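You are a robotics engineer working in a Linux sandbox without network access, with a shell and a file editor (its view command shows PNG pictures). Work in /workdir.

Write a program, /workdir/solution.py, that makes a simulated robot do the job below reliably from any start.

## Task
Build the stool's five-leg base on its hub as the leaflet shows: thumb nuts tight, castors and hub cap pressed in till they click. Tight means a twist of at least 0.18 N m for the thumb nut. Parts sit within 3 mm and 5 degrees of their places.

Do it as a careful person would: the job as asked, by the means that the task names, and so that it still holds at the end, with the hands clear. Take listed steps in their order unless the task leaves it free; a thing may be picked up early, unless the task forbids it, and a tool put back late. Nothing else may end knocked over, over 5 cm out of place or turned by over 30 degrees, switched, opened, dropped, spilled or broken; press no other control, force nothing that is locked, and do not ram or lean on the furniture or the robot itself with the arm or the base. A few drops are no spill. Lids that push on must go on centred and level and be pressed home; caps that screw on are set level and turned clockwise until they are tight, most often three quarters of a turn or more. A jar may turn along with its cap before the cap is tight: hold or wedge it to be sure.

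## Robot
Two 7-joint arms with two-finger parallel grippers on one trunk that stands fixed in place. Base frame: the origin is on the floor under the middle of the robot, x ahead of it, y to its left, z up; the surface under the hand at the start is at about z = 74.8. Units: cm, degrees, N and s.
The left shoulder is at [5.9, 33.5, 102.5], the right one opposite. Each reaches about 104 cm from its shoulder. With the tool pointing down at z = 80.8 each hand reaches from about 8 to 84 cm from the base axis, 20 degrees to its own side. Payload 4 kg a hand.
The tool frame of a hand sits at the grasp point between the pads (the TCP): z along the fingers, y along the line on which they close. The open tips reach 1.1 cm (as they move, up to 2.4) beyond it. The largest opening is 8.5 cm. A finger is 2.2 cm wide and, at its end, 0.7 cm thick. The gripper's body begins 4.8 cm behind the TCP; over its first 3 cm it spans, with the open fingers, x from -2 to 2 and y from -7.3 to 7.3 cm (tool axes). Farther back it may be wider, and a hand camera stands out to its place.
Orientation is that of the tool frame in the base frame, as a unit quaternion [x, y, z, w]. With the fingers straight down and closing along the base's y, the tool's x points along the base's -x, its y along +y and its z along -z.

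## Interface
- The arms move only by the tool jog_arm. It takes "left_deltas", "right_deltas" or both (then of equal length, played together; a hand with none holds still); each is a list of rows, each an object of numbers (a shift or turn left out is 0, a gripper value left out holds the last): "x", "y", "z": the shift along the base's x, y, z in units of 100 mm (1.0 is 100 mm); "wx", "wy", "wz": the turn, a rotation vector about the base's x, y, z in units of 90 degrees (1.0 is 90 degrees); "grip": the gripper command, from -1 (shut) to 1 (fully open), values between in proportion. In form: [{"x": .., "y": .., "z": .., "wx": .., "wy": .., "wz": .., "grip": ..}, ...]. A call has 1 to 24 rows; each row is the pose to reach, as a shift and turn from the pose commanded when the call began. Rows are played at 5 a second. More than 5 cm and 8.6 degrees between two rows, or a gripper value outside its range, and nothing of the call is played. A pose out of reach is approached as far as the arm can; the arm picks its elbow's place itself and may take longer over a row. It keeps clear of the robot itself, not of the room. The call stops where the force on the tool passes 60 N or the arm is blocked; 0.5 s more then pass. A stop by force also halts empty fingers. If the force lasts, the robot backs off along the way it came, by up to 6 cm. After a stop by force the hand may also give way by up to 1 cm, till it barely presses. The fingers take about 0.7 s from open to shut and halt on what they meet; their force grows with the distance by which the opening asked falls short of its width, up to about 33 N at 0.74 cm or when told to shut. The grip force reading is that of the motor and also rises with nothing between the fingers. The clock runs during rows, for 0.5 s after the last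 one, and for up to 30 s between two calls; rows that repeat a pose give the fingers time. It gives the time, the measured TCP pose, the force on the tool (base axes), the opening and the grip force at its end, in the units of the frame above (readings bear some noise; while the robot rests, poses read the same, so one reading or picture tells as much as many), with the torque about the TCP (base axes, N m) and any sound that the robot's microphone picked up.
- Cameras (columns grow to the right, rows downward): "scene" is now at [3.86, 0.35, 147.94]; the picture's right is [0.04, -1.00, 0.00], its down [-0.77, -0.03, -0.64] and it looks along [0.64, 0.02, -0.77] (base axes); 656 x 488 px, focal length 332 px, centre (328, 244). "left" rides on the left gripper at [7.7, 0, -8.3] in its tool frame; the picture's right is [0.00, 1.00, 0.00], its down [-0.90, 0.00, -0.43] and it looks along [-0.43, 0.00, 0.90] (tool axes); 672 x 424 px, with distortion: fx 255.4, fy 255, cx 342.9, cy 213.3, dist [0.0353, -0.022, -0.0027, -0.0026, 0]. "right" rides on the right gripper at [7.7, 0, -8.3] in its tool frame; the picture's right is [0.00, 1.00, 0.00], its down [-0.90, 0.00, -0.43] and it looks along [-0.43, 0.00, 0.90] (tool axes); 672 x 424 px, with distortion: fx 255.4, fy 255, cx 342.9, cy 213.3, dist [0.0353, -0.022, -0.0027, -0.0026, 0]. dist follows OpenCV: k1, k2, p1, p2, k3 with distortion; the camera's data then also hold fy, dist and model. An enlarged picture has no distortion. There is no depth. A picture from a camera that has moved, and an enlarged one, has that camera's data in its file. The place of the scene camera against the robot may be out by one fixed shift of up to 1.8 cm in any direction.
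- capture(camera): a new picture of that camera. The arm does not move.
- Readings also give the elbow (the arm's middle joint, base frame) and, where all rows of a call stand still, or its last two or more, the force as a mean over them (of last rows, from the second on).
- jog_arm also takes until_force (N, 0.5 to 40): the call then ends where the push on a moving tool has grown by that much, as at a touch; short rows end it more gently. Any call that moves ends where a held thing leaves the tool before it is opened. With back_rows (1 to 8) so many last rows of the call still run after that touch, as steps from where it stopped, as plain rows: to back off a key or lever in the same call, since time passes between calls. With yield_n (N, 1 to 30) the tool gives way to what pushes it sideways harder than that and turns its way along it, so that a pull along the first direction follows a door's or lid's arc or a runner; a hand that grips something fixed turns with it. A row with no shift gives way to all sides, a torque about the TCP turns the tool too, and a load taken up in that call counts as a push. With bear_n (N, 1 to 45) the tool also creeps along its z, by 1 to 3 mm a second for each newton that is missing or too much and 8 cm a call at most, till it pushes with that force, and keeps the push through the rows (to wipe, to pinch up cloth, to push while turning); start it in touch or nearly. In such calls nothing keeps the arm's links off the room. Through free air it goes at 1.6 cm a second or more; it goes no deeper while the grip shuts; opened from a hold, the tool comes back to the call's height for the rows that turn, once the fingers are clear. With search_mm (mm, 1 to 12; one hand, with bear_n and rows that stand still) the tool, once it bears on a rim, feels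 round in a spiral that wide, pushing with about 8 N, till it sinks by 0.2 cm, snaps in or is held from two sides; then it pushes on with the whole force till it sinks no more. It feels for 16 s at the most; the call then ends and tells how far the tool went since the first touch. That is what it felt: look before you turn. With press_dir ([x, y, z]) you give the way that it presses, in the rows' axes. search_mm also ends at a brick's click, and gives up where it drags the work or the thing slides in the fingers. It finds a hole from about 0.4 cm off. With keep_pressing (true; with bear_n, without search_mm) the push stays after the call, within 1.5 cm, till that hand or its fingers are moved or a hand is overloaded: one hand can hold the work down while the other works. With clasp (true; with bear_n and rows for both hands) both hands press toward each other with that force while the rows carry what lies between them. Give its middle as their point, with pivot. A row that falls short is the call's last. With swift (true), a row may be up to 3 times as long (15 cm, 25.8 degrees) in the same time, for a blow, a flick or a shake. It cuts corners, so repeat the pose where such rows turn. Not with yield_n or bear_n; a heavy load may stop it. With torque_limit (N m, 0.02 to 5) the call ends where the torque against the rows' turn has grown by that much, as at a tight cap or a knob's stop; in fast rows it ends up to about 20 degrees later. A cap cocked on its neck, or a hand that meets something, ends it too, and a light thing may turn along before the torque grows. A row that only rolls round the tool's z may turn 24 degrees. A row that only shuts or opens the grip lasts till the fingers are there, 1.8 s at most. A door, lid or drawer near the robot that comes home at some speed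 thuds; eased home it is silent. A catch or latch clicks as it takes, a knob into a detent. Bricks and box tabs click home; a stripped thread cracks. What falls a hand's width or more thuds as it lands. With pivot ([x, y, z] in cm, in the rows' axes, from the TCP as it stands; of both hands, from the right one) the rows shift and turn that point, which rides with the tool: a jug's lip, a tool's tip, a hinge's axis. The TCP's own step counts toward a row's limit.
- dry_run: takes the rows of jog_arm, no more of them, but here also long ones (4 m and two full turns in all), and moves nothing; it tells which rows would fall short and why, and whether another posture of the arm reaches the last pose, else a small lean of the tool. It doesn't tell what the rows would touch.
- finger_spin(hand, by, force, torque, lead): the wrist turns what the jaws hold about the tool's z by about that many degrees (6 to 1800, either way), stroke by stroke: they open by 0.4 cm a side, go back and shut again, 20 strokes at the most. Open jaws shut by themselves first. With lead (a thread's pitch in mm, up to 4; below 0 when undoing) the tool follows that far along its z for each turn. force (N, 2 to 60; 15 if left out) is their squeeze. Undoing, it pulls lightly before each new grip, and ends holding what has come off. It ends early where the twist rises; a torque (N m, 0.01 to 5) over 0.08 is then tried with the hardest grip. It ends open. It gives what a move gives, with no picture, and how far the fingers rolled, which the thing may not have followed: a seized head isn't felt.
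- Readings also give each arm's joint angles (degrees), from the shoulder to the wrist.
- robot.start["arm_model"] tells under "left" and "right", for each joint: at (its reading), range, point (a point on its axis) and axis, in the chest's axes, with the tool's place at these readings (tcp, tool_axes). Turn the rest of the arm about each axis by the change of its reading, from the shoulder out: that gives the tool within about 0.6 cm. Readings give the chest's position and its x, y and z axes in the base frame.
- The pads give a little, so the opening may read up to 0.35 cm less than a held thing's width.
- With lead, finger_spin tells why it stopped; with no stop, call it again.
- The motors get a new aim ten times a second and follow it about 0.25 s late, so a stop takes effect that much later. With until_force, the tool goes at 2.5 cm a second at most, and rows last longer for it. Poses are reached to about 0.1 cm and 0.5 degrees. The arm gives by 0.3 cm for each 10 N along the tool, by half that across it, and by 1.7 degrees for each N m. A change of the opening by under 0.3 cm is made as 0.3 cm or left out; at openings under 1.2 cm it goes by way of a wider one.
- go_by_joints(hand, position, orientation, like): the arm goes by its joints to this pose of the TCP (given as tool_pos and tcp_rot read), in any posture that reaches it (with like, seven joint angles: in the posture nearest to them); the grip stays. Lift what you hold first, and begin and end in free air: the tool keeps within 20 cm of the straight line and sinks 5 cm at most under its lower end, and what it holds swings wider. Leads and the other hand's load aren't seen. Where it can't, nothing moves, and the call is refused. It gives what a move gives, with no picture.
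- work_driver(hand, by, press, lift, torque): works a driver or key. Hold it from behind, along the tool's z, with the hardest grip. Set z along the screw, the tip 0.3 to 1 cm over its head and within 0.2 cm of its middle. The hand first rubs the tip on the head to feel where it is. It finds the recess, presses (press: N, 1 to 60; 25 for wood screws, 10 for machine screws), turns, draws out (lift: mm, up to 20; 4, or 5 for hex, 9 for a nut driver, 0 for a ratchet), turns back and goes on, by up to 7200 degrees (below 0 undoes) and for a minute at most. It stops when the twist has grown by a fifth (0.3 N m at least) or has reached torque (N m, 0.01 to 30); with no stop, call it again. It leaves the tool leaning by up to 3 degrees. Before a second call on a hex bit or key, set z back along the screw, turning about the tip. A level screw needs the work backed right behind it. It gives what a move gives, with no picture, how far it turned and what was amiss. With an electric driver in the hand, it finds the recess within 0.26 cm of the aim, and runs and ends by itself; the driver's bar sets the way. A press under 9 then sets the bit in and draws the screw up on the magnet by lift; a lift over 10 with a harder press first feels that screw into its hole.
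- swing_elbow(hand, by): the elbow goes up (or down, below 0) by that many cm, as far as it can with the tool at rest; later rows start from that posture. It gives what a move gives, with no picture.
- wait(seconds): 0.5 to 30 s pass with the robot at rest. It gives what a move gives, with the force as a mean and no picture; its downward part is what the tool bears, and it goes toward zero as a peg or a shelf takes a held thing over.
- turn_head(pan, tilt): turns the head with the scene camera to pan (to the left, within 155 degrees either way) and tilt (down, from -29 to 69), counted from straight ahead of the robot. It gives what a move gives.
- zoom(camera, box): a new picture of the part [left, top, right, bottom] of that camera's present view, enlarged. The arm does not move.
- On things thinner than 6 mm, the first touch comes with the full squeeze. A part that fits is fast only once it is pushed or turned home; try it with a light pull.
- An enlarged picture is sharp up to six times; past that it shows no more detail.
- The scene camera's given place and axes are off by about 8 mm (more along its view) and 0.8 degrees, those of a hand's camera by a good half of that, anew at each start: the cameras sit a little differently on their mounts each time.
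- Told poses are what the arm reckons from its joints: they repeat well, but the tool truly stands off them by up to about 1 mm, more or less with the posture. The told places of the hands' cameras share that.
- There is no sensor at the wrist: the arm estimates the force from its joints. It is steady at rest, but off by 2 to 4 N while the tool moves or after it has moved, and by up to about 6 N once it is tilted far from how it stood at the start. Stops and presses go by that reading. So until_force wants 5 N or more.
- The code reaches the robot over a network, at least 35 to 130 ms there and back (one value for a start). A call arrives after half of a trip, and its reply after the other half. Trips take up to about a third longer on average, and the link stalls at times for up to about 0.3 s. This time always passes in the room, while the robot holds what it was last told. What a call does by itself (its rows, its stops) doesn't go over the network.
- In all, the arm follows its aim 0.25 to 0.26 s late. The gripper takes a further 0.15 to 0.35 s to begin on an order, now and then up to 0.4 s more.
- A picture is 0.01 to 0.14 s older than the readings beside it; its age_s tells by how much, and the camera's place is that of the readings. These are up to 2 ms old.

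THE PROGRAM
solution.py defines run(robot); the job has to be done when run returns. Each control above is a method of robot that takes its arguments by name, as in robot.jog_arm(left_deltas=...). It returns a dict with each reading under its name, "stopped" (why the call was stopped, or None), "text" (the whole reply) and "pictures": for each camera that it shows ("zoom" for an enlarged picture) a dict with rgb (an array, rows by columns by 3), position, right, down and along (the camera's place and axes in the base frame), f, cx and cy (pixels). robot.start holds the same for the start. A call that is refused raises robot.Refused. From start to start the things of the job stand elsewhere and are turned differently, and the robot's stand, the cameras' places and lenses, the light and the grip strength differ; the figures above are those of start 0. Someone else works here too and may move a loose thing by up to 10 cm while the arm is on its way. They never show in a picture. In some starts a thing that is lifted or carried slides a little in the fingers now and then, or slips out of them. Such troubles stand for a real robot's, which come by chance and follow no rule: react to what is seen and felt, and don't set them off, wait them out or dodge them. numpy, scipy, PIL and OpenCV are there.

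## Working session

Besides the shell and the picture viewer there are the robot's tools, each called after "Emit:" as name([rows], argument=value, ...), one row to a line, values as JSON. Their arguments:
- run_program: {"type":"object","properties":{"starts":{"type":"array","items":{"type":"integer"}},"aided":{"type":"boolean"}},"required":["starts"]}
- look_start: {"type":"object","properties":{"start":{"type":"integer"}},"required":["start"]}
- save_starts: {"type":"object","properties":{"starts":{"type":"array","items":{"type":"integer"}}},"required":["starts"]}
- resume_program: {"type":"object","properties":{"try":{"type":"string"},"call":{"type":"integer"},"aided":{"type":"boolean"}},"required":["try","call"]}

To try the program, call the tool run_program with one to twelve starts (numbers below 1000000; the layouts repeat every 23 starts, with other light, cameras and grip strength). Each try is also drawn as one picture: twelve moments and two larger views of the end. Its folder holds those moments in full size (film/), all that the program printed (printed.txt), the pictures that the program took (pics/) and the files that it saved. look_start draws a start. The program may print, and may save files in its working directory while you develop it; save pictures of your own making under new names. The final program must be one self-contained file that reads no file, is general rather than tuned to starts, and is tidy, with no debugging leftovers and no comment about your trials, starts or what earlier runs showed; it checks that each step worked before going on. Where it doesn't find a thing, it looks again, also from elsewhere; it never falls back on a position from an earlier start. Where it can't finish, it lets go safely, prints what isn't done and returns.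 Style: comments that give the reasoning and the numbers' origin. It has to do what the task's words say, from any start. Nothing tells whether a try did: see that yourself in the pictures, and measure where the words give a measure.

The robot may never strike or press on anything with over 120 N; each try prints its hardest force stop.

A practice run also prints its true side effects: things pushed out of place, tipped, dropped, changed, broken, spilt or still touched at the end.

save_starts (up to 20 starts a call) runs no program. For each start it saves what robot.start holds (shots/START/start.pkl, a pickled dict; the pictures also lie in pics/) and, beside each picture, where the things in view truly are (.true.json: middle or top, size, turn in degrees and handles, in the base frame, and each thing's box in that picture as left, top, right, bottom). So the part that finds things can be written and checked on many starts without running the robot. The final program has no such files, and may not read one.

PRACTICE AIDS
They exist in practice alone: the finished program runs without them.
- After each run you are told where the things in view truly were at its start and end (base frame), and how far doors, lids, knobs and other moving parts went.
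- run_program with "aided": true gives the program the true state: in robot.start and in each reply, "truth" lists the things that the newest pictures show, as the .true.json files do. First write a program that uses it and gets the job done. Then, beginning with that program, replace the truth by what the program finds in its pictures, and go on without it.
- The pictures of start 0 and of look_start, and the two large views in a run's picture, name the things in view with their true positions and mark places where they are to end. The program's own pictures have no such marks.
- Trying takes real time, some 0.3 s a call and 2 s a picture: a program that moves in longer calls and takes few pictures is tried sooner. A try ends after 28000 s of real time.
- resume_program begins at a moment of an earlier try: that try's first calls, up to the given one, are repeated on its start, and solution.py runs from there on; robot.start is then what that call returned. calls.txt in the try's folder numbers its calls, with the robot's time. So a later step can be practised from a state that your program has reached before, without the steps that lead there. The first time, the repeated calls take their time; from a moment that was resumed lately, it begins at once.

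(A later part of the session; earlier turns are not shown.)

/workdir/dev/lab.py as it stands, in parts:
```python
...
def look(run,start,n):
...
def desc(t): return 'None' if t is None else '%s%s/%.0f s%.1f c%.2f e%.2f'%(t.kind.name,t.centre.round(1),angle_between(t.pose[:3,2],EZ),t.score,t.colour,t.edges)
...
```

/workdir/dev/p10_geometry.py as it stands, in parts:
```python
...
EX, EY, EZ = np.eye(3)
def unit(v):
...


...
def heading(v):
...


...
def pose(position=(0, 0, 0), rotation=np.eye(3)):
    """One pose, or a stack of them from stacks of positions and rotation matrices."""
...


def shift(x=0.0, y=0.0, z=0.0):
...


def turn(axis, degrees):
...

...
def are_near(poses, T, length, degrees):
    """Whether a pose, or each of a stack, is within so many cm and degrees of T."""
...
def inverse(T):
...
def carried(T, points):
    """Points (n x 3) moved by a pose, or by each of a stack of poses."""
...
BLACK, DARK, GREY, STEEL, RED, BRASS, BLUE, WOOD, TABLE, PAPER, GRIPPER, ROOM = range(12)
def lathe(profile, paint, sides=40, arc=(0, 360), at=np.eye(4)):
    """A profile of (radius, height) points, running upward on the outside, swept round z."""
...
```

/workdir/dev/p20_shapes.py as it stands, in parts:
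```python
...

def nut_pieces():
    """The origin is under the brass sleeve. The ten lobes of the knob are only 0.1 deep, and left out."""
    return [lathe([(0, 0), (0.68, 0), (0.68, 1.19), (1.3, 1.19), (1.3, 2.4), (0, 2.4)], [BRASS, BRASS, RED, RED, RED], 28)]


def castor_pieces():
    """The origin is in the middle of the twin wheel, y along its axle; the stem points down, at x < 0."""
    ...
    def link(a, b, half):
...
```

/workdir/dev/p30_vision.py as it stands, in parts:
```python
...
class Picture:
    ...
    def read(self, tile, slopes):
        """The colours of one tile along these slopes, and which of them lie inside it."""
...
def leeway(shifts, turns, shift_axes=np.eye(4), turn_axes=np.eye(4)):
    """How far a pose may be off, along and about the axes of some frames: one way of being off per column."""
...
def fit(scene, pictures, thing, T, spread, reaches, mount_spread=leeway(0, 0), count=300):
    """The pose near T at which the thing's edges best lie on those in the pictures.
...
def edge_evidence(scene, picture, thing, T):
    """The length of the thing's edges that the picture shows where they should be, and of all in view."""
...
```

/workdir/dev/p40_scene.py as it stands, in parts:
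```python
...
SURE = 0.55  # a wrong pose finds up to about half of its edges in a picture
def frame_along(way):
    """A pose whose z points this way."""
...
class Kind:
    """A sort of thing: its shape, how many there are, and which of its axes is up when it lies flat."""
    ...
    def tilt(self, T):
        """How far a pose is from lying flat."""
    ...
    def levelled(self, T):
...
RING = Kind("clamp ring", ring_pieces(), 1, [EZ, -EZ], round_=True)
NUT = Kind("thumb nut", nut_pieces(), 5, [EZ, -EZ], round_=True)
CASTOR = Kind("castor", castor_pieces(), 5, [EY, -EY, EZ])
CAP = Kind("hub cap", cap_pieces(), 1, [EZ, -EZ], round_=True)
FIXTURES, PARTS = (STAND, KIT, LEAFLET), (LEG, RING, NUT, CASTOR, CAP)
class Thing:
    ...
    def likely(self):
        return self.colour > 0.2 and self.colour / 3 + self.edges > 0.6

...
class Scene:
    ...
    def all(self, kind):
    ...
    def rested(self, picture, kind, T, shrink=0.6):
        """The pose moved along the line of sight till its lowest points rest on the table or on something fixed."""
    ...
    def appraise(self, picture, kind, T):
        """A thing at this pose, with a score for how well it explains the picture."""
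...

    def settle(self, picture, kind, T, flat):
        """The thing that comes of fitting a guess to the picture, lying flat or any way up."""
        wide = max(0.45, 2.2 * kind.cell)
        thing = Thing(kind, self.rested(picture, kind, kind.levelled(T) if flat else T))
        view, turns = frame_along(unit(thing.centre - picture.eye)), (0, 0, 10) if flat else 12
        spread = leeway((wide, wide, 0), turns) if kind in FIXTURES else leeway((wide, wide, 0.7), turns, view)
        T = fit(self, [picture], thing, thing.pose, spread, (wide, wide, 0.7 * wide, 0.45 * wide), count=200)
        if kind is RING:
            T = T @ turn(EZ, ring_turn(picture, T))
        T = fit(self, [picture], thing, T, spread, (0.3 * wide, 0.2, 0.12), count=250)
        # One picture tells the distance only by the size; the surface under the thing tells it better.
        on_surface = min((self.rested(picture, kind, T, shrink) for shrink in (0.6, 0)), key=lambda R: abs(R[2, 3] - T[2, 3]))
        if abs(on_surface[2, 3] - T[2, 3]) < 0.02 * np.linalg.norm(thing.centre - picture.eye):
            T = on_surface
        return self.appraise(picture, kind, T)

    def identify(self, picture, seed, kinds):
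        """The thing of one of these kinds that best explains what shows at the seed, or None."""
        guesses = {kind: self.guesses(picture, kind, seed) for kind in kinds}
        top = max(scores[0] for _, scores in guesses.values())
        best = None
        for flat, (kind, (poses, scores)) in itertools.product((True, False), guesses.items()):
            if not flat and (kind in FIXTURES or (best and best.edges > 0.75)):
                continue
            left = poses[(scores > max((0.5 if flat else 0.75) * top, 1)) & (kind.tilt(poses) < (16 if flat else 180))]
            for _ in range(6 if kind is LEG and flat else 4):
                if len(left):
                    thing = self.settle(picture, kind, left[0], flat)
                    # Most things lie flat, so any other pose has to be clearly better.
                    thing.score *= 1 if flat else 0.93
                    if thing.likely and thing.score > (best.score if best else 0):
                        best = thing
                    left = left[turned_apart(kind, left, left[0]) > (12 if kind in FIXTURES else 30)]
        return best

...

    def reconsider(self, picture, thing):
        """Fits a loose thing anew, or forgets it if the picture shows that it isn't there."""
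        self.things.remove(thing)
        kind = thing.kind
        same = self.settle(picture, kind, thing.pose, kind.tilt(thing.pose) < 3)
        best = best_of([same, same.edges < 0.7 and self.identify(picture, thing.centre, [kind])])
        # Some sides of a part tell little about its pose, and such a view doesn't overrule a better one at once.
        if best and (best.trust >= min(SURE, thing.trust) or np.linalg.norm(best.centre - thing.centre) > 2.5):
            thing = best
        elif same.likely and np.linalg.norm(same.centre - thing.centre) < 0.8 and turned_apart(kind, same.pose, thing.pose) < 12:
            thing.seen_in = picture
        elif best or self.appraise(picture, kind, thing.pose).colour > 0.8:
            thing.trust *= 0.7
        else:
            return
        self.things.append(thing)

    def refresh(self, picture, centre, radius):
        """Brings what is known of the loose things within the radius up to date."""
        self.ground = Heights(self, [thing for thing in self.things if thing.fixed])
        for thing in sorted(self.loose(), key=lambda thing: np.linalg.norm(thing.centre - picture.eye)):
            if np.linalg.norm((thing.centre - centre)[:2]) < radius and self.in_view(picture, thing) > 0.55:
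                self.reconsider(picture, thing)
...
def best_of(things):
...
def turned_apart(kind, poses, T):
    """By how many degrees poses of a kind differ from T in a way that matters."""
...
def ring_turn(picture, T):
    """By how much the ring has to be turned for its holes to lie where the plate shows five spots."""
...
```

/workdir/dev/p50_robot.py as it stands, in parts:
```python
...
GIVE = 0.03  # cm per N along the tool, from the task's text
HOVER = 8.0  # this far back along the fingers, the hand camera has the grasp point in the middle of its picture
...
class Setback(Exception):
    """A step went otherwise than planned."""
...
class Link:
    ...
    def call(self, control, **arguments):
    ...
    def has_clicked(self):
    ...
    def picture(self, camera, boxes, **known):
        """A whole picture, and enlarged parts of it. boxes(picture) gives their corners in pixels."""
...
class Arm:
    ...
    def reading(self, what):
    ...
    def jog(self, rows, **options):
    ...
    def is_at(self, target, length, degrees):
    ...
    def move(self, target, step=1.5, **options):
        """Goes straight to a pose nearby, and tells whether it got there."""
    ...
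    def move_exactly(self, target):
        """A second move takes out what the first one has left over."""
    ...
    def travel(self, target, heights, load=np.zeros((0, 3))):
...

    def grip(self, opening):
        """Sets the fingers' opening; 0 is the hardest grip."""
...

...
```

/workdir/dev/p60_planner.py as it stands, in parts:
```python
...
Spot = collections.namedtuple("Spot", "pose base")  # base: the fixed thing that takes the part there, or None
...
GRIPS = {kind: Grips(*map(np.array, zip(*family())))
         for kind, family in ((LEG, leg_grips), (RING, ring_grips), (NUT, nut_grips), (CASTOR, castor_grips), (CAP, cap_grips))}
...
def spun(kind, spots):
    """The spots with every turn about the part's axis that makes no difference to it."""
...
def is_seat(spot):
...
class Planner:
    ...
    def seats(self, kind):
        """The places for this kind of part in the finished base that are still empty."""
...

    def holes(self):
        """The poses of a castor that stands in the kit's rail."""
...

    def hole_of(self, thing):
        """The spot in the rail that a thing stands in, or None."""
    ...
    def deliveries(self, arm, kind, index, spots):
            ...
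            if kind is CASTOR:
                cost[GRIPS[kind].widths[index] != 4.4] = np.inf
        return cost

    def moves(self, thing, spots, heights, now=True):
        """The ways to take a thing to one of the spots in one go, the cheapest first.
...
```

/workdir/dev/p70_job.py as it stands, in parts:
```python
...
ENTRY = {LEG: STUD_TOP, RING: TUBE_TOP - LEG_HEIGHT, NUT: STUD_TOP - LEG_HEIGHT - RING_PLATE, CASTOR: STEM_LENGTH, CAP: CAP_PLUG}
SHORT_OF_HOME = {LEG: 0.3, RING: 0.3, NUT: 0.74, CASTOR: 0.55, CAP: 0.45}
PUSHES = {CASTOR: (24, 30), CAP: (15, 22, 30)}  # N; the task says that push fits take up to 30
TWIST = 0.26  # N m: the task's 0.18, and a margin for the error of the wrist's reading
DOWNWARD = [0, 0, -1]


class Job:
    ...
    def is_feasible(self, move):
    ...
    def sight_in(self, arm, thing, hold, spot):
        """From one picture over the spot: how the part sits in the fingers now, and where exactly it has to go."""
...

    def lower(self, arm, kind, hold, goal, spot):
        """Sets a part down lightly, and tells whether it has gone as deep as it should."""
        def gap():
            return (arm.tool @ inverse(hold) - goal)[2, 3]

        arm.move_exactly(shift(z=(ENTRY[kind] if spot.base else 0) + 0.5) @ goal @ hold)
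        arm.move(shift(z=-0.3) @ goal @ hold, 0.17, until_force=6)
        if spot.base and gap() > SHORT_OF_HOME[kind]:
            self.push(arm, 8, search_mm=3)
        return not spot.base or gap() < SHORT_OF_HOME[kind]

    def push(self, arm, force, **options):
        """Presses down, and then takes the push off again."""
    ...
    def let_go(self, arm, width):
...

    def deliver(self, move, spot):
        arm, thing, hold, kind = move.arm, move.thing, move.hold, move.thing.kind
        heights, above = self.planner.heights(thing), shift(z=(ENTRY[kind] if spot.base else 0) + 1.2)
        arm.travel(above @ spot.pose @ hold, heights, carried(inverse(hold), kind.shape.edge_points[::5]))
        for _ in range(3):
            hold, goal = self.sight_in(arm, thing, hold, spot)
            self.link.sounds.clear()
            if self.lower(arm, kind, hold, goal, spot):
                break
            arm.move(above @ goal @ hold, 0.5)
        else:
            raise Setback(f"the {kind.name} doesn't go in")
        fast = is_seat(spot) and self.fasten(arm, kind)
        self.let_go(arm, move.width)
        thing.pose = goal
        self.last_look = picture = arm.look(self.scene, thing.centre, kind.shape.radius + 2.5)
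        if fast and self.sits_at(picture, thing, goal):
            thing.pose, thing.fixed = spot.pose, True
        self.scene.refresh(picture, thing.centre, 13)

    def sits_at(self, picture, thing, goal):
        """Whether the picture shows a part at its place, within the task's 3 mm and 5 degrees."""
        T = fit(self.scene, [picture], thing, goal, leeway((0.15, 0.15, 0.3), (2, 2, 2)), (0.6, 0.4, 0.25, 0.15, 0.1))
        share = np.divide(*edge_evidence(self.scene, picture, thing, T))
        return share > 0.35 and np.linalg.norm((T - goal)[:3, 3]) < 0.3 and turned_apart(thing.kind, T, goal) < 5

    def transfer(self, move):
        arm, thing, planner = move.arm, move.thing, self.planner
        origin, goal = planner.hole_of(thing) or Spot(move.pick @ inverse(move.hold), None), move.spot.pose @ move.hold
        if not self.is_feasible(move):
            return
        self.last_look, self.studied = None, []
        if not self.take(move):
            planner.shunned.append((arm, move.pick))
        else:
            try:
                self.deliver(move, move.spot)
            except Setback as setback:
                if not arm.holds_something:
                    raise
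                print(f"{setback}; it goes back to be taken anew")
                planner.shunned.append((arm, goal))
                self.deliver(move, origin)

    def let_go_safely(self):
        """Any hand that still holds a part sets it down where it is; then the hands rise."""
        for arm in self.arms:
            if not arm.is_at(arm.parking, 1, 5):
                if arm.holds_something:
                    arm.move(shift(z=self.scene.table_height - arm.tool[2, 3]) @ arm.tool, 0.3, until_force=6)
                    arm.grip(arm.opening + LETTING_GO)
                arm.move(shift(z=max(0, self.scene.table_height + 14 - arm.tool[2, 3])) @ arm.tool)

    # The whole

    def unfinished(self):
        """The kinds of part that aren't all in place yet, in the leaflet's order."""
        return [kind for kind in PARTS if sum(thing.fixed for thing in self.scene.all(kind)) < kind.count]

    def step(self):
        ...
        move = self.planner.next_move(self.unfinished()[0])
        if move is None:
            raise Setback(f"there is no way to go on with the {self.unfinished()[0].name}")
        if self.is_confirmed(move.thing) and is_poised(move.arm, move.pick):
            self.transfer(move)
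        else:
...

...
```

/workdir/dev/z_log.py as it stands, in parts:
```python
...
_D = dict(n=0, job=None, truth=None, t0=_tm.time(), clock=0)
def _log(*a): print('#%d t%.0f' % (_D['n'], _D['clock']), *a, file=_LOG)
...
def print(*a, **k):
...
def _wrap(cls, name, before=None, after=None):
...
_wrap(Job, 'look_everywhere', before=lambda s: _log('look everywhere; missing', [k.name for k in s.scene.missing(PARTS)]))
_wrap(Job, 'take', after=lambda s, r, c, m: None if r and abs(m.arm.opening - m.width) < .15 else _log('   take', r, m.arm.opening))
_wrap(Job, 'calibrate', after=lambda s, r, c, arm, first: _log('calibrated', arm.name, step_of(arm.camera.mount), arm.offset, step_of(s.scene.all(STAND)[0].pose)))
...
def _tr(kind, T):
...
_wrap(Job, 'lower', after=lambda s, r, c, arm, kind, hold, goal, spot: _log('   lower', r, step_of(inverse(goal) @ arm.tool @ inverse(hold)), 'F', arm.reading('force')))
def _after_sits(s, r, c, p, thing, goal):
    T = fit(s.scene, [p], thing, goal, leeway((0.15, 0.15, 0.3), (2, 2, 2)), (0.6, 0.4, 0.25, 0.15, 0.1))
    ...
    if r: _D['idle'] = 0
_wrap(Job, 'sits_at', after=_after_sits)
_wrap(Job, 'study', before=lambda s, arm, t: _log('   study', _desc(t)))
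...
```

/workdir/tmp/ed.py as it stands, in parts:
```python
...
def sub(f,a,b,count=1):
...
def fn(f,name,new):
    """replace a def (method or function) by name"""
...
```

```bash
cd /workdir; cat > tmp/e.py <<'EOF'
exec(open('/workdir/tmp/ed.py').read())
fn('p20_shapes.py','nut_pieces','''def nut_pieces():
    """The origin is under the brass sleeve. The ten shallow lobes of the knob are replaced by their mean radius."""
    return [lathe([(0, 0), (0.68, 0), (0.68, 1.19), (1.325, 1.19), (1.325, 2.4), (0, 2.4)], [BRASS, BRASS, RED, RED, RED], 44)]
''')
sub('p40_scene.py','''CASTOR = Kind("castor", castor_pieces(), 5, [EY, -EY, EZ])''','''CASTOR = Kind("castor", castor_pieces(), 5, [EY, -EY, EZ, (-0.735, 0, 0.678)])  # the last is on its hood and its stem''')
fn('p40_scene.py','settle','''    def settle(self, picture, kind, T, flat):
        """The thing that comes of fitting a pose to the picture, lying flat or any way up."""
        wide = max(0.45, 2.2 * kind.cell)
        thing = Thing(kind, T)
        view, turns = frame_along(unit(thing.centre - picture.eye)), (0, 0, 10) if flat else 12
        spread = leeway((wide, wide, 0), turns) if kind in FIXTURES else leeway((wide, wide, 0.7), turns, view)
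        T = fit(self, [picture], thing, T, spread, (wide, wide, 0.7 * wide, 0.45 * wide), count=200)
        if kind is RING:
            T = T @ turn(EZ, ring_turn(picture, T))
        T = fit(self, [picture], thing, T, spread, (0.3 * wide, 0.2, 0.12), count=250)
        # One picture tells the distance only by the size; the surface under the thing tells it better.
        on_surface = min((self.rested(picture, kind, T, shrink) for shrink in (0.6, 0)), key=lambda R: abs(R[2, 3] - T[2, 3]))
        supported = abs(on_surface[2, 3] - T[2, 3]) < 0.02 * np.linalg.norm(thing.centre - picture.eye)
        thing = self.appraise(picture, kind, on_surface if supported else T)
        # Most things lie flat on something fixed, so any other pose has to be clearly better.
        thing.score *= (1 if flat else 0.93) * (1 if supported else 0.93)
        return thing
''')
sub('p40_scene.py','''                    thing = self.settle(picture, kind, left[0], flat)
                    # Most things lie flat, so any other pose has to be clearly better.
                    thing.score *= 1 if flat else 0.93
                    if thing.likely and thing.score > (best.score if best else 0):
                        best = thing
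''','''                    guess = self.rested(picture, kind, kind.levelled(left[0]) if flat else left[0])
                    best = best_of([best, self.settle(picture, kind, guess, flat)])
''')
sub('p40_scene.py','''        return self.colour > 0.2 and self.colour / 3 + self.edges > 0.6''','''        return self.score > 0 and self.colour > 0.2 and self.colour / 3 + self.edges > 0.6''')
fn('p40_scene.py','reconsider','''    def reconsider(self, picture, thing):
        """Fits a loose thing anew, or forgets it if the picture shows that it isn't there."""
        self.things.remove(thing)
        kind = thing.kind
        same = best_of([kind.tilt(thing.pose) < 8 and self.settle(picture, kind, kind.levelled(thing.pose), True)])
        if same is None or same.edges < 0.8:
            same = best_of([same, self.settle(picture, kind, thing.pose, False)])
        agrees = same and np.linalg.norm(same.centre - thing.centre) < 0.8 and turned_apart(kind, same.pose, thing.pose) < 12
        # Some sides of a part tell little about its pose, and such a view doesn't overrule a better one at once.
        if agrees and thing.trust >= SURE:
            same.score *= 1.3
        best = same if same and same.edges > 0.7 else best_of([same, self.identify(picture, thing.centre, [kind])])
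        if best and (best.trust >= min(SURE, thing.trust) or np.linalg.norm(best.centre - thing.centre) > 2.5):
            thing = best
        elif agrees:
            thing.seen_in = picture
        elif best or self.appraise(picture, kind, thing.pose).colour > 0.8:
            thing.trust *= 0.7
        else:
            return
        self.things.append(thing)
''')
sub('p60_planner.py','''                cost[GRIPS[kind].widths[index] != 4.4] = np.inf
''','''                cost[GRIPS[kind].widths[index] != 4.4] = np.inf
                # From the other side the camera can't see the stem.
                cost += 0.8 * (GRIPS[kind].holds[index, None, 0, 0] > 0)
''')
fn('p70_job.py','take','''    def reach_for(self, move):
        """Puts the open fingers round a part, and tells whether it lies between them as planned."""
        arm, thing = move.arm, move.thing
        if abs(arm.opening - move.width - move.spare) > 0.15:
            arm.grip(move.width + move.spare)
        arm.move(move.pick @ shift(z=-HOVER + 0.5))
        # The force reading wanders while the arm moves, so one stop doesn't prove an obstacle.
        if not (arm.move(move.pick, 0.35, until_force=8) or arm.move(move.pick, 0.2, until_force=7)):
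            return False
        if not arm.is_at(move.pick, 0.04, 0.3):
            arm.move(move.pick)
        # Somebody may have moved it even now.
        return self.sits_at(arm.look(self.scene, thing.centre, thing.kind.shape.radius + 1), thing, thing.pose, 0.6, 12)

    def take(self, move):
        """Grips a part and tells whether that worked; if not, the hand is back where it hovered."""
        arm = move.arm
        if self.reach_for(move):
            arm.grip(0)
            if abs(arm.opening - move.width) < 0.3:
                return True
            arm.grip(move.width + move.spare)
        arm.move(move.pick @ shift(z=-HOVER))
        return False

    def lift(self, arm, height):
        """Pulls lightly on what the hand holds, and tells whether it came along."""
        target = shift(z=height) @ arm.tool
        return arm.move(target, 0.3, until_force=11) or (arm.move(target, 0.2, until_force=7))
''')
fn('p70_job.py','lower','''    def lower(self, arm, kind, hold, goal, spot):
        """Sets a part down lightly, and tells whether it has gone as deep as it should."""
        def gap():
            return (arm.tool @ inverse(hold) - goal)[2, 3]

        arm.move_exactly(shift(z=(ENTRY[kind] if spot.base else 0) + 0.5) @ goal @ hold)
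        arm.move(shift(z=-0.3) @ goal @ hold, 0.17, until_force=6)
        if spot.base and gap() > SHORT_OF_HOME[kind]:
            arm.push(8, search_mm=3)
        # A castor that meets nothing on its way down has gone by the side of its hole.
        return not spot.base or (-0.25 if kind is CASTOR else -0.5) < gap() < SHORT_OF_HOME[kind]
''')
fn('p70_job.py','push','')
fn('p70_job.py','fasten','''    def press_home(self, arm, kind):
        """Presses a castor or the cap till it clicks, and tells whether it did."""
        for force in PUSHES[kind]:
            if not self.link.has_clicked():
                arm.push(force)
        return self.link.has_clicked()

    def tighten(self, arm):
        """Spins a nut down, and tells whether it became tight."""
        arm.gripping = False  # the spin ends with the fingers open
        # The nut has six turns to go, and a call makes two or more.
        for _ in range(5):
            reply = self.link.call("finger_spin", hand=arm.name, by=1800, lead=1.0, torque=TWIST, force=15)
            if "torque" in (reply["stopped"] or ""):
                return True
        return False
''')
fn('p70_job.py','deliver','''    def deliver(self, move, spot):
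        arm, thing, hold, kind = move.arm, move.thing, move.hold, move.thing.kind
        heights, above = self.planner.heights(thing), shift(z=(ENTRY[kind] if spot.base else 0) + 1.2)
        arm.travel(above @ spot.pose @ hold, heights, carried(inverse(hold), kind.shape.edge_points[::5]))
        for _ in range(3):
            hold, goal = self.sight_in(arm, thing, hold, spot)
            self.link.sounds.clear()
            if self.lower(arm, kind, hold, goal, spot) and (not is_seat(spot) or kind not in PUSHES or self.press_home(arm, kind)):
                break
            if not self.lift(arm, (above @ goal @ hold - arm.tool)[2, 3]):
                break  # it has caught after all
        else:
            raise Setback(f"the {kind.name} doesn't go in")
        self.leave(move, spot, goal, 0.3, 5)

    def leave(self, move, spot, goal, length, degrees):
        """Tightens a nut, lets go of the part, and looks whether it sits within so many cm and degrees of its goal."""
        arm, thing = move.arm, move.thing
        fast = is_seat(spot) and (thing.kind is not NUT or self.tighten(arm))
        self.let_go(arm, move.width)
        thing.pose, thing.trust = goal, SURE
        self.last_look = picture = arm.look(self.scene, thing.centre, thing.kind.shape.radius + 2.5)
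        if fast and self.sits_at(picture, thing, goal, length, degrees):
            thing.pose, thing.fixed = spot.pose, True
        self.scene.refresh(picture, thing.centre, 13)
''')
fn('p70_job.py','sits_at','''    def sits_at(self, picture, thing, goal, length, degrees):
        """Whether the picture shows a part within so many cm and degrees of a pose."""
        T = fit(self.scene, [picture], thing, goal, leeway((0.2, 0.2, 0.3), 3), (0.6, 0.4, 0.25, 0.15, 0.1))
        share = np.divide(*edge_evidence(self.scene, picture, thing, T))
        away = np.linalg.norm(carried(T - goal, thing.kind.shape.middle))
        return share > 0.35 and away < length and turned_apart(thing.kind, T, goal) < degrees
''')
fn('p70_job.py','transfer','''    def transfer(self, move):
        arm, thing, planner = move.arm, move.thing, self.planner
        origin = planner.hole_of(thing) or Spot(move.pick @ inverse(move.hold), None)
        if not self.is_feasible(move):
            return
        self.last_look, self.studied = None, []
        if not self.take(move):
            planner.shunned.append((arm, move.pick))
            return
        thing.trust = 0
        if not self.lift(arm, 1.5):
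            self.leave_stuck(move)
            return
        try:
            self.deliver(move, move.spot)
        except Setback as setback:
            if not arm.holds_something:
                raise
            print(f"{setback}; it goes back to be taken anew")
            planner.shunned.append((arm, move.spot.pose @ move.hold))
            self.deliver(move, origin)

    def leave_stuck(self, move):
        """A part that doesn't come along is either wedged, or has caught in its seat and is now driven fully home."""
        arm, thing = move.arm, move.thing
        seat = self.planner.seat_of(thing)
        arm.move(move.pick)
        self.planner.shunned.append((arm, move.pick))
        if seat and thing.kind in PUSHES:
            arm.push(PUSHES[thing.kind][0])
        spot = seat or Spot(thing.pose, None)
        self.leave(move, spot, spot.pose, 0.6, 10)
''')
sub('p60_planner.py','''    def holes(self):''','''    def seat_of(self, thing):
        """The empty seat that a loose part is at, or None."""
        return next((seat for seat in spun(thing.kind, self.seats(thing.kind)) if are_near(seat.pose, thing.pose, 1.2, 20)), None)

    def holes(self):''')
sub('p50_robot.py','''    def grip(self, opening):''','''    def push(self, force, **options):
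        """Presses down, and then takes the push off again."""
        self.jog([{}] * (1 if options else 7), bear_n=force, press_dir=[0, 0, -1], **options)
        self.jog([{"z": GIVE * float(np.clip(self.reading("force")[2], 0, force)) / 10}])

    def grip(self, opening):''')
sub('p70_job.py','''DOWNWARD = [0, 0, -1]
''','')
sub('p70_job.py','''        if move is None:
''','''        if move is None:
            self.planner.shunned.clear()
''')
s=open('/workdir/dev/z_log.py').read()
a=s.index('def _after_sits'); b=s.index("_wrap(Job, 'sits_at'")
s=s[:a]+'''def _after_sits(s, r, c, p, thing, goal, length, degrees):
    T = fit(s.scene, [p], thing, goal, leeway((0.2, 0.2, 0.3), 3), (0.6, 0.4, 0.25, 0.15, 0.1))
    _log('   sits' if degrees < 12 else '   between', r, 'e%.2f' % np.divide(*edge_evidence(s.scene, p, thing, T)), carried(T - goal, thing.kind.shape.middle), '%.1f' % turned_apart(thing.kind, T, goal), _tr(thing.kind, goal))
    if r and degrees < 12: _D['idle'] = 0
_wrap(Job, 'lift', after=lambda s, r, c, arm, h: r or _log('   lift stuck', arm.reading('force')))
'''+s[b:]
s=s.replace("None if r and abs(m.arm.opening - m.width) < .15 else _log('   take', r, m.arm.opening)","None if r and abs(m.arm.opening - m.width) < .2 else _log('   take', r, m.arm.opening)")
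open('/workdir/dev/z_log.py','w').write(s)
EOF
python tmp/e.py && ./mk.sh; cat > tmp/a.py <<'EOF'
exec(open('/workdir/dev/lab.py').read())
for run,s,n in ((13,0,582),(13,0,705),(13,0,739),(12,5,202),(12,5,238)):
    sc,pic,d=look(run,s,n)
    t=min(sc.all(CASTOR),key=lambda t:np.linalg.norm(t.centre-carried(d['tool'],(0,0,8))))
    print(desc(t),heading(t.pose[:3,0]),[(x['centre'],x['yaw'],x['tilt']) for x in d['truth'] if 'castor' in x['name'] and np.linalg.norm(t.centre-x['centre'])<5])
    sc.reconsider(pic,t); a=sc.things[-1]; print('  ',desc(a),heading(a.pose[:3,0]).round(),a.seen_in is pic)
EOF
python tmp/a.py; time python tmp/t6.py 0 1 4 7 10 11 2>&1 | cut -c1-200 | tail -30
```

```text
1980 solution.py
castor[ 42.7 -18.7  78.8]/0 s0.0 c0.00 e0.79 120.31956689945291 [([43.1, -18.5, 78.6], 121.0, 3)]
   castor[ 43.  -18.6  78.7]/4 s142.6 c2.15 e0.79 121.0 True
castor[ 42.7 -18.8  78.8]/0 s0.0 c0.00 e0.77 120.20203323805369 [([43.1, -18.6, 78.6], 120.0, 3)]
   castor[ 43.  -18.6  78.7]/4 s141.0 c2.16 e0.76 120.0 True
castor[65.1 37.9 77.1]/70 s0.0 c0.00 e0.35 52.94595967817341 [([66.0, 38.7, 75.4], -132.0, 48)]
   castor[66.  38.6 75.5]/47 s109.4 c2.50 e0.78 -132.0 True
castor[ 44.9 -15.2  76.5]/79 s0.0 c0.00 e0.65 104.14600397710784 [([44.8, -15.4, 76.5], 104.0, 80)]
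   castor[ 44.9 -15.2  76.5]/79 s0.0 c0.00 e0.65 104.0 True
castor[ 47.  -14.6  77.4]/113 s0.0 c0.00 e0.34 -46.21074916642835 [([44.8, -15.4, 76.5], 104.0, 80)]
   castor[ 44.9 -15.3  76.5]/80 s111.9 c2.54 e0.79 105.0 True
0 t11 n17 hub [51.  4.] 0 c2.8 e0.51 kit [ 52. -21.] 0 c2.3 e0.62 leaflet [78.  4.] 0 c0.7 e0.50
1 t12 n17 kit [ 53. -31.] 0 c2.4 e0.45 hub [52. -5.] 1 c2.5 e0.30 leaflet [80. -7.] 0 c0.8 e0.51
     clamp ring@[44.9, -43.4, 76.2] d[-0.6  0.7  0.9] tilt 7/7 dy 0 c2.6 e0.60
4 t11 n17 hub [56. 10.] -1 c2.8 e0.47 kit [ 57. -14.] -1 c2.3 e0.72 leaflet [82. 13.] -1 c0.9 e0.62
7 t8 n17 kit [62. -9.] -0 c2.3 e0.71 hub [61. 15.] 0 c2.7 e0.49 leaflet [84. 25.] -5 c0.9 e0.72
10 t10 n17 kit [ 62. -26.] -1 c2.2 e0.59 hub [61. -1.] -1 c2.6 e0.30 leaflet [81.  9.] 0 c1.1 e0.49
11 t9 n17 kit [ 64. -27.] -0 c2.3 e0.64 hub [62. -2.] -0 c2.6 e0.56 leaflet [89. -7.] -3 c0.8 e0.72
real	0m32.277s
user	0m54.654s
sys	0m0.846s
```

Emit:
run_program(starts=[1,3,4,5,6,7,8,10,11], aided=true)

```text
start 1: the program ran to its end; ended at 2355 s after 926 calls; force stops 0; side effects: none; picture: runs/014_start1/film.png
truly, at the start (base frame, cm): stool leg middle [36.2, 25.6, 75.2], turned 51.0 degrees; stool leg middle [39.8, 10.2, 75.2], turned -160.0 degrees; stool leg middle [47.9, 27.2, 75.2], turned -77.0 degrees; stool leg middle [66.0, 8.0, 75.2], turned 106.0 degrees; stool leg middle [63.6, 24.9, 75.2], turned 17.0 degrees; clamp ring middle [44.9, -43.4, 76.2], turned -63.0 degrees; thumb nut middle [68.1, -47.1, 76.0], turned 22.0 degrees; stool castor middle [41.2, -3.2, 77.4], turned -58.0 degrees; thumb nut middle [43.9, -21.3, 75.2], turned 49.0 degrees; stool castor middle [69.7, -7.7, 77.0], turned 138.0 degrees; thumb nut middle [55.3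, -59.3, 75.2], turned -46.0 degrees; stool castor middle [46.4, -14.8, 77.4], turned -165.0 degrees; thumb nut middle [58.9, -49.0, 76.0], turned 99.0 degrees; stool castor middle [56.2, 2.5, 77.4], turned -119.0 degrees; thumb nut middle [38.7, -26.9, 76.0], turned -121.0 degrees; stool castor middle [59.6, -8.8, 77.4], turned -153.0 degrees
truly, at the end (base frame, cm): stool leg middle [40.7, 1.2, 78.8], turned 144.0 degrees; stool leg middle [53.6, -16.4, 78.8], turned -72.0 degrees; stool leg middle [40.7, -12.3, 78.8], turned -144.0 degrees; stool leg middle [53.5, 5.4, 78.8], turned 72.0 degrees; stool leg middle [61.5, -5.5, 78.8], turned 0.0 degrees; clamp ring middle [50.0, -5.5, 80.6], turned -18.0 degrees; thumb nut middle [55.2, -5.5, 81.6], turned 28.0 degrees; stool castor middle [34.2, 5.9, 81.4], turned 144.0 degrees; thumb nut middle [45.8, -8.5, 81.6], turned -73.0 degrees; stool castor middle [56.1, -24.1, 81.4], turned -72.0 degrees; thumb nut middle [51.6, -0.5, 81.6], turned 160.0 degrees; stool castor middle [34.2, -17.0, 81.4], turned -144.0 degrees; thumb nut middle [45.8, -2.4, 81.6], turned 124.0 degrees; stool castor middle [69.6, -5.5, 81.4], turned 0.0 degrees; thumb nut middle [51.6, -10.4, 81.6], turned -174.0 degrees; stool castor middle [56.0, 13.1, 81.4], turned 74.0 degrees
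the castor doesn't go in; it goes back to be taken anew
the castor doesn't go in
the castor doesn't go in; it goes back to be taken anew
The base is built.

start 3: the program ran to its end; ended at 2217 s after 876 calls; force stops 0; side effects: none; picture: runs/014_start3/film.png
truly, at the start (base frame, cm): stool leg middle [37.3, 27.7, 75.2], turned 92.0 degrees; stool leg middle [43.5, 33.4, 75.2], turned -86.0 degrees; stool leg middle [64.9, 46.6, 75.2], turned 104.0 degrees; stool leg middle [56.6, 28.9, 75.2], turned -35.0 degrees; stool leg middle [73.5, 34.0, 75.2], turned -90.0 degrees; clamp ring middle [42.2, -34.1, 76.2], turned -70.0 degrees; thumb nut middle [69.2, -30.2, 76.0], turned -108.0 degrees; stool castor middle [34.8, -15.6, 76.8], turned -127.0 degrees; thumb nut middle [68.4, -39.5, 76.0], turned 102.0 degrees; stool castor middle [41.5, 1.4, 77.4], turned -42.0 degrees; thumb nut middle [72.2, 3.5, 75.2], turned 101.0 degrees; stool castor middle [43.6, 10.8, 77.4], turned -78.0 degrees; thumb nut middle [81.1, -21.3, 75.2], turned -130.0 degrees; stool castor middle [65.1, -11.0, 76.2], turned -20.0 degrees; thumb nut middle [72.6, -16.4, 75.2], turned 81.0 degrees; stool castor middle [47.6, -9.9, 77.4], turned -124.0 degrees
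truly, at the end (base frame, cm): stool leg middle [40.7, -2.3, 78.8], turned -144.0 degrees; stool leg middle [40.8, 11.2, 78.8], turned 144.0 degrees; stool leg middle [61.5, 4.5, 78.8], turned 0.0 degrees; stool leg middle [53.6, 15.4, 78.8], turned 72.0 degrees; stool leg middle [53.6, -6.4, 78.8], turned -72.0 degrees; clamp ring middle [50.1, 4.5, 80.6], turned -18.0 degrees; thumb nut middle [55.2, 4.5, 81.6], turned -121.0 degrees; stool castor middle [56.1, 23.1, 81.4], turned 71.0 degrees; thumb nut middle [45.8, 1.4, 81.6], turned -157.0 degrees; stool castor middle [34.2, -7.1, 81.4], turned -144.0 degrees; thumb nut middle [51.6, -0.4, 81.6], turned 98.0 degrees; stool castor middle [69.6, 4.5, 81.4], turned 0.0 degrees; thumb nut middle [45.8, 7.6, 81.6], turned -126.0 degrees; stool castor middle [34.2, 16.0, 81.4], turned 143.0 degrees; thumb nut middle [51.6, 9.4, 81.6], turned 14.0 degrees; stool castor middle [56.1, -14.1, 81.4], turned -70.0 degrees
the castor doesn't go in; it goes back to be taken anew
a part slipped out of the fingers
The base is built.

start 4: the program ran to its end; ended at 2249 s after 861 calls; force stops 0; side effects: none; picture: runs/014_start4/film.png
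truly, at the start (base frame, cm): stool leg middle [40.5, 51.0, 75.2], turned 75.0 degrees; stool leg middle [45.3, 32.9, 75.2], turned -92.0 degrees; stool leg middle [56.0, 40.3, 75.2], turned 73.0 degrees; stool leg middle [67.1, 32.5, 75.2], turned -56.0 degrees; stool leg middle [76.5, 52.1, 75.2], turned -56.0 degrees; clamp ring middle [47.0, -25.3, 76.2], turned -93.0 degrees; thumb nut middle [87.5, -17.6, 75.2], turned 1.0 degrees; stool castor middle [72.8, -7.2, 76.2], turned 24.0 degrees; thumb nut middle [70.6, -30.5, 76.0], turned 173.0 degrees; stool castor middle [57.4, -0.8, 77.4], turned -111.0 degrees; thumb nut middle [53.4, -9.9, 75.3], turned -31.0 degrees; stool castor middle [62.7, -24.2, 77.0], turned -60.0 degrees; thumb nut middle [68.9, -39.2, 75.2], turned 152.0 degrees; stool castor middle [44.5, -7.1, 76.2], turned -160.0 degrees; thumb nut middle [65.0, -30.3, 76.0], turned 177.0 degrees; stool castor middle [72.6, 18.4, 76.2], turned 39.0 degrees
truly, at the end (base frame, cm): stool leg middle [58.5, -1.4, 78.8], turned -72.0 degrees; stool leg middle [45.7, 16.2, 78.8], turned 144.0 degrees; stool leg middle [66.4, 9.5, 78.8], turned 0.0 degrees; stool leg middle [58.6, 20.4, 78.8], turned 72.0 degrees; stool leg middle [45.7, 2.7, 78.8], turned -144.0 degrees; clamp ring middle [55.1, 9.5, 80.6], turned -18.0 degrees; thumb nut middle [60.2, 9.5, 81.6], turned -2.0 degrees; stool castor middle [74.5, 9.5, 81.4], turned 0.0 degrees; thumb nut middle [50.8, 6.5, 81.6], turned 175.0 degrees; stool castor middle [61.0, -9.1, 81.4], turned -72.0 degrees; thumb nut middle [56.6, 14.5, 81.6], turned -83.0 degrees; stool castor middle [39.2, -2.1, 81.4], turned -144.0 degrees; thumb nut middle [50.8, 12.6, 81.6], turned 0.0 degrees; stool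 castor middle [39.2, 21.0, 81.4], turned 144.0 degrees; thumb nut middle [56.6, 4.6, 81.6], turned -163.0 degrees; stool castor middle [61.1, 28.1, 81.4], turned 72.0 degrees
The base is built.

start 5: the program ran to its end; ended at 2167 s after 812 calls; force stops 0; side effects: none; picture: runs/014_start5/film.png
truly, at the start (base frame, cm): stool leg middle [46.9, 26.8, 75.2], turned -100.0 degrees; stool leg middle [53.5, 32.3, 75.2], turned -88.0 degrees; stool leg middle [61.6, 31.3, 75.2], turned -94.0 degrees; stool leg middle [67.6, 27.3, 75.2], turned -93.0 degrees; stool leg middle [87.5, 25.6, 75.2], turned -7.0 degrees; clamp ring middle [52.1, -39.1, 76.2], turned -69.0 degrees; thumb nut middle [67.0, -35.4, 76.0], turned 28.0 degrees; stool castor middle [44.8, -15.4, 76.5], turned 104.0 degrees; thumb nut middle [48.7, -22.1, 76.0], turned -167.0 degrees; stool castor middle [46.6, -3.5, 77.4], turned -180.0 degrees; thumb nut middle [66.2, -30.1, 76.0], turned 57.0 degrees; stool castor middle [58.9, -20.1, 76.2], turned -150.0 degrees; thumb nut middle [76.5, -16.6, 75.2], turned 117.0 degrees; stool castor middle [62.1, -8.9, 77.4], turned 68.0 degrees; thumb nut middle [68.4, -49.2, 75.2], turned -84.0 degrees; stool castor middle [82.1, -24.0, 76.2], turned 117.0 degrees
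truly, at the end (base frame, cm): stool leg middle [50.8, 6.2, 78.8], turned 144.0 degrees; stool leg middle [71.5, -0.5, 78.8], turned 0.0 degrees; stool leg middle [50.7, -7.2, 78.8], turned -145.0 degrees; stool leg middle [63.6, 10.5, 78.8], turned 72.0 degrees; stool leg middle [63.5, -11.4, 78.8], turned -72.0 degrees; clamp ring middle [60.0, -0.4, 80.6], turned -162.0 degrees; thumb nut middle [61.6, -5.4, 81.6], turned 9.0 degrees; stool castor middle [66.1, -19.1, 81.4], turned -72.0 degrees; thumb nut middle [55.8, 2.6, 81.6], turned 92.0 degrees; stool castor middle [71.0, 41.1, 76.2], turned -127.0 degrees; thumb nut middle [55.8, -3.6, 81.6], turned -31.0 degrees; stool castor middle [44.2, 11.0, 81.4], turned 144.0 degrees; thumb nut middle [65.2, -0.5, 81.6], turned 105.0 degrees; stool castor middle [44.1, -11.9, 81.4], turned -145.0 degrees; thumb nut middle [61.6, 4.4, 81.6], turned 118.0 degrees; stool castor middle [48.2, -25.4, 78.6], turned -13.0 degrees
the castor doesn't sit in the fingers as it should; it goes back to be taken anew

start 6: the program ran to its end; ended at 2254 s after 856 calls; force stops 0; side effects: none; picture: runs/014_start6/film.png
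truly, at the start (base frame, cm): stool leg middle [31.3, 25.7, 75.2], turned -91.0 degrees; stool leg middle [38.3, 31.8, 75.2], turned -77.0 degrees; stool leg middle [45.2, 34.6, 75.2], turned -93.0 degrees; stool leg middle [59.1, 32.3, 75.2], turned 102.0 degrees; stool leg middle [61.9, 13.6, 75.2], turned -105.0 degrees; clamp ring middle [36.9, -38.6, 76.2], turned -69.0 degrees; thumb nut middle [61.0, -18.1, 75.2], turned 68.0 degrees; stool castor middle [54.6, -11.5, 77.4], turned 76.0 degrees; thumb nut middle [67.4, -23.0, 75.2], turned -162.0 degrees; stool castor middle [29.1, -16.4, 76.2], turned -45.0 degrees; thumb nut middle [64.9, -9.4, 75.2], turned -79.0 degrees; stool castor middle [51.9, -49.7, 76.2], turned 155.0 degrees; thumb nut middle [80.1, -24.5, 75.2], turned 16.0 degrees; stool castor middle [43.4, -12.3, 77.4], turned 111.0 degrees; thumb nut middle [79.6, -31.4, 75.2], turned -123.0 degrees; stool castor middle [42.2, -20.2, 76.2], turned -134.0 degrees
truly, at the end (base frame, cm): stool leg middle [35.8, 6.2, 78.8], turned 144.0 degrees; stool leg middle [48.6, -11.5, 78.8], turned -72.0 degrees; stool leg middle [48.5, 10.4, 78.8], turned 72.0 degrees; stool leg middle [56.4, -0.5, 78.8], turned 0.0 degrees; stool leg middle [35.7, -7.3, 78.8], turned -144.0 degrees; clamp ring middle [45.0, -0.6, 80.6], turned 54.0 degrees; thumb nut middle [46.6, -5.4, 81.6], turned -37.0 degrees; stool castor middle [51.0, 18.1, 81.4], turned 72.0 degrees; thumb nut middle [40.8, -3.5, 81.6], turned -69.0 degrees; stool castor middle [64.5, -0.5, 81.4], turned 1.0 degrees; thumb nut middle [50.2, -0.5, 81.6], turned 147.0 degrees; stool castor middle [51.1, -19.2, 81.4], turned -71.0 degrees; thumb nut middle [40.8, 2.6, 81.6], turned 21.0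 degrees; stool castor middle [29.2, 11.0, 81.4], turned 144.0 degrees; thumb nut middle [46.6, 4.5, 81.6], turned 179.0 degrees; stool castor middle [29.1, -12.0, 81.4], turned -145.0 degrees
the castor doesn't go in; it goes back to be taken anew
The base is built.

start 7: the program ran to its end; ended at 2502 s after 950 calls; force stops 0; side effects: none; picture: runs/014_start7/film.png
truly, at the start (base frame, cm): stool leg middle [44.6, 33.7, 75.2], turned 76.0 degrees; stool leg middle [51.8, 51.0, 75.2], turned -89.0 degrees; stool leg middle [57.0, 47.8, 75.2], turned -92.0 degrees; stool leg middle [65.7, 52.3, 75.2], turned -114.0 degrees; stool leg middle [78.4, 54.6, 75.2], turned -128.0 degrees; clamp ring middle [51.9, -21.3, 76.2], turned -72.0 degrees; thumb nut middle [66.7, -33.4, 75.2], turned 166.0 degrees; stool castor middle [69.8, 9.3, 77.4], turned -30.0 degrees; thumb nut middle [73.7, -36.3, 75.2], turned -157.0 degrees; stool castor middle [43.5, 14.2, 77.3], turned -136.0 degrees; thumb nut middle [45.0, -1.0, 75.2], turned -75.0 degrees; stool castor middle [75.5, -15.2, 77.0], turned 124.0 degrees; thumb nut middle [63.9, -27.2, 76.0], turned 123.0 degrees; stool castor middle [68.6, 23.9, 77.4], turned 167.0 degrees; thumb nut middle [71.6, -0.5, 75.2], turned -118.0 degrees; stool castor middle [79.4, -4.0, 76.4], turned 21.0 degrees
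truly, at the end (base frame, cm): stool leg middle [50.8, 21.2, 78.8], turned 143.0 degrees; stool leg middle [63.6, 3.6, 78.8], turned -72.0 degrees; stool leg middle [50.7, 7.8, 78.8], turned -144.0 degrees; stool leg middle [63.5, 25.5, 78.8], turned 72.0 degrees; stool leg middle [71.4, 14.5, 78.8], turned 0.0 degrees; clamp ring middle [60.0, 14.6, 80.6], turned -90.0 degrees; thumb nut middle [65.2, 14.5, 81.6], turned 44.0 degrees; stool castor middle [44.3, 26.1, 81.4], turned 143.0 degrees; thumb nut middle [55.8, 17.6, 81.6], turned -140.0 degrees; stool castor middle [66.0, 33.2, 81.4], turned 72.0 degrees; thumb nut middle [55.8, 11.4, 81.6], turned 134.0 degrees; stool castor middle [66.1, -4.1, 81.4], turned -72.0 degrees; thumb nut middle [61.6, 9.6, 81.6], turned 49.0 degrees; stool castor middle [44.1, 3.0, 81.4], turned -144.0 degrees; thumb nut middle [61.6, 19.4, 81.6], turned -44.0 degrees; stool castor middle [79.5, 14.5, 81.4], turned 0.0 degrees
The base is built.

start 8: the program ran to its end; ended at 2370 s after 904 calls; force stops 0; side effects: none; picture: runs/014_start8/film.png
truly, at the start (base frame, cm): stool leg middle [37.2, 29.9, 75.2], turned -85.0 degrees; stool leg middle [44.1, 36.0, 75.2], turned -93.0 degrees; stool leg middle [55.0, 37.2, 75.2], turned -86.0 degrees; stool leg middle [62.6, 37.2, 75.2], turned -87.0 degrees; stool leg middle [64.4, 21.1, 75.2], turned 23.0 degrees; clamp ring middle [41.3, -35.2, 76.2], turned -65.0 degrees; thumb nut middle [43.5, -53.4, 75.2], turned -93.0 degrees; stool castor middle [49.2, -14.1, 77.4], turned -59.0 degrees; thumb nut middle [37.6, -16.7, 75.2], turned 84.0 degrees; stool castor middle [66.9, -12.4, 76.8], turned 57.0 degrees; thumb nut middle [62.8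, -31.3, 76.0], turned -127.0 degrees; stool castor middle [41.2, -4.2, 77.4], turned 14.0 degrees; thumb nut middle [54.4, -50.0, 75.2], turned 100.0 degrees; stool castor middle [55.9, -30.6, 77.0], turned -176.0 degrees; thumb nut middle [73.0, -0.7, 75.2], turned 115.0 degrees; stool castor middle [61.6, 0.3, 77.4], turned -73.0 degrees
truly, at the end (base frame, cm): stool leg middle [53.6, 10.4, 78.8], turned 72.0 degrees; stool leg middle [40.7, 6.2, 78.8], turned 144.0 degrees; stool leg middle [40.7, -7.3, 78.8], turned -144.0 degrees; stool leg middle [53.5, -11.4, 78.8], turned -72.0 degrees; stool leg middle [61.5, -0.5, 78.8], turned 0.0 degrees; clamp ring middle [50.0, -0.4, 80.6], turned -18.0 degrees; thumb nut middle [45.8, 2.6, 81.6], turned -46.0 degrees; stool castor middle [34.2, -12.1, 81.4], turned -143.0 degrees; thumb nut middle [45.8, -3.5, 81.6], turned 138.0 degrees; stool castor middle [69.6, -0.5, 81.4], turned 0.0 degrees; thumb nut middle [51.6, -5.4, 81.6], turned 162.0 degrees; stool castor middle [56.1, 18.1, 81.4], turned 71.0 degrees; thumb nut middle [55.2, -0.5, 81.6], turned 111.0 degrees; stool castor middle [56.1, -19.1, 81.4], turned -71.0 degrees; thumb nut middle [51.6, 4.5, 81.6], turned 156.0 degrees; stool castor middle [34.1, 11.0, 81.4], turned 144.0 degrees
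the castor doesn't go in; it goes back to be taken anew
The base is built.

start 10: the program ran to its end; ended at 476 s after 307 calls; force stops 0; side effects: none; picture: runs/014_start10/film.png
truly, at the start (base frame, cm): stool leg middle [43.3, 27.9, 75.2], turned -90.0 degrees; stool leg middle [50.2, 33.9, 75.2], turned -102.0 degrees; stool leg middle [54.6, 19.3, 75.2], turned -3.0 degrees; stool leg middle [62.6, 32.2, 75.2], turned 73.0 degrees; stool leg middle [82.7, 39.7, 75.2], turned 8.0 degrees; clamp ring middle [51.6, -35.9, 76.2], turned -64.0 degrees; thumb nut middle [47.7, -15.7, 75.2], turned 152.0 degrees; stool castor middle [49.7, 7.5, 77.4], turned 104.0 degrees; thumb nut middle [70.5, -14.1, 75.2], turned 107.0 degrees; stool castor middle [67.2, -37.4, 77.0], turned 34.0 degrees; thumb nut middle [81.4, -22.3, 75.2], turned -88.0 degrees; stool castor middle [58.5, -9.2, 77.4], turned 53.0 degrees; thumb nut middle [86.2, -35.5, 75.2], turned 37.0 degrees; stool castor middle [48.9, -1.9, 77.4], turned -152.0 degrees; thumb nut middle [67.3, -28.9, 76.0], turned 160.0 degrees; stool castor middle [67.6, -20.9, 76.9], turned -116.0 degrees
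truly, at the end (base frame, cm): stool leg middle [43.3, 27.9, 75.2], turned -90.0 degrees; stool leg middle [50.2, 33.9, 75.2], turned -102.0 degrees; stool leg middle [54.6, 19.3, 75.2], turned -3.0 degrees; stool leg middle [62.6, 32.2, 75.2], turned 73.0 degrees; stool leg middle [82.7, 39.7, 75.2], turned 8.0 degrees; clamp ring middle [51.6, -35.9, 76.2], turned -64.0 degrees; thumb nut middle [85.1, -28.4, 75.2], turned 116.0 degrees; stool castor middle [69.0, 24.0, 76.2], turned 177.0 degrees; thumb nut middle [73.7, -16.2, 75.2], turned 129.0 degrees; stool castor middle [67.2, -37.4, 77.0], turned 34.0 degrees; thumb nut middle [81.4, -22.3, 75.2], turned -88.0 degrees; stool castor middle [58.6, -9.4, 77.4], turned 57.0 degrees; thumb nut middle [86.2, -35.5, 75.2], turned 37.0 degrees; stool castor middle [59.9, -25.0, 78.6], turned -180.0 degrees; thumb nut middle [63.7, -48.8, 75.2], turned 61.0 degrees; stool castor middle [73.9, -51.0, 76.2], turned 179.0 degrees

start 11: the program ran to its end; ended at 610 s after 437 calls; force stops 0; side effects: none; picture: runs/014_start11/film.png
truly, at the start (base frame, cm): stool leg middle [45.0, 24.3, 75.2], turned -100.0 degrees; stool leg middle [53.3, 40.5, 75.2], turned -104.0 degrees; stool leg middle [60.3, 30.3, 75.2], turned -92.0 degrees; stool leg middle [78.6, 19.6, 75.2], turned -79.0 degrees; stool leg middle [67.7, 28.6, 75.2], turned -98.0 degrees; clamp ring middle [51.6, -37.1, 76.2], turned -71.0 degrees; thumb nut middle [76.3, -30.4, 76.0], turned -41.0 degrees; stool castor middle [63.7, -11.1, 77.4], turned -153.0 degrees; thumb nut middle [82.0, -49.5, 75.2], turned 54.0 degrees; stool castor middle [44.3, -6.7, 77.4], turned 122.0 degrees; thumb nut middle [47.5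, -18.8, 75.2], turned -80.0 degrees; stool castor middle [77.3, -5.5, 76.2], turned 83.0 degrees; thumb nut middle [70.4, -33.8, 76.0], turned -139.0 degrees; stool castor middle [66.4, -20.9, 76.9], turned -128.0 degrees; thumb nut middle [68.0, -40.4, 76.0], turned 123.0 degrees; stool castor middle [69.3, 2.7, 77.4], turned -19.0 degrees
truly, at the end (base frame, cm): stool leg middle [50.7, 6.2, 78.8], turned 144.0 degrees; stool leg middle [63.6, -11.5, 78.8], turned -72.0 degrees; stool leg middle [50.8, -7.2, 78.8], turned -144.0 degrees; stool leg middle [78.6, 19.6, 75.2], turned -79.0 degrees; stool leg middle [63.6, 10.3, 78.8], turned 72.0 degrees; clamp ring middle [51.6, -37.1, 76.2], turned -71.0 degrees; thumb nut middle [63.8, -36.2, 76.0], turned -15.0 degrees; stool castor middle [68.8, -51.2, 76.2], turned -30.0 degrees; thumb nut middle [82.0, -49.5, 75.2], turned 54.0 degrees; stool castor middle [53.5, -51.1, 76.2], turned -23.0 degrees; thumb nut middle [47.5, -18.8, 75.2], turned -80.0 degrees; stool castor middle [92.6, -35.1, 76.2], turned 60.0 degrees; thumb nut middle [70.4, -33.8, 76.0], turned -139.0 degrees; stool castor middle [83.5, -40.9, 76.2], turned -146.0 degrees; thumb nut middle [68.0, -40.4, 76.0], turned 123.0 degrees; stool castor middle [69.3, 2.7, 77.4], turned -19.0 degrees
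there is no way to go on with the leg
there is no way to go on with the leg
there is no way to go on with the leg
there is no way to go on with the leg
there is no way to go on with the leg
there is no way to go on with the leg
there is no way to go on with the leg
there is no way to go on with the leg
there is no way to go on with the leg
there is no way to go on with the leg
there is no way to go on with the leg
there is no way to go on with the leg
there is no way to go on with the leg
there is no way to go on with the leg
there is no way to go on with the leg
there is no way to go on with the leg
there is no way to go on with the leg
there is no way to go on with the leg
there is no way to go on with the leg
there is no way to go on with the leg
there is no way to go on with the leg
Not done: leg, 1 of 5 not in place
Not done: clamp ring, 1 of 1 not in place
Not done: thumb nut, 5 of 5 not in place
Not done: castor, 5 of 5 not in place
Not done: hub cap, 1 of 1 not in place
```

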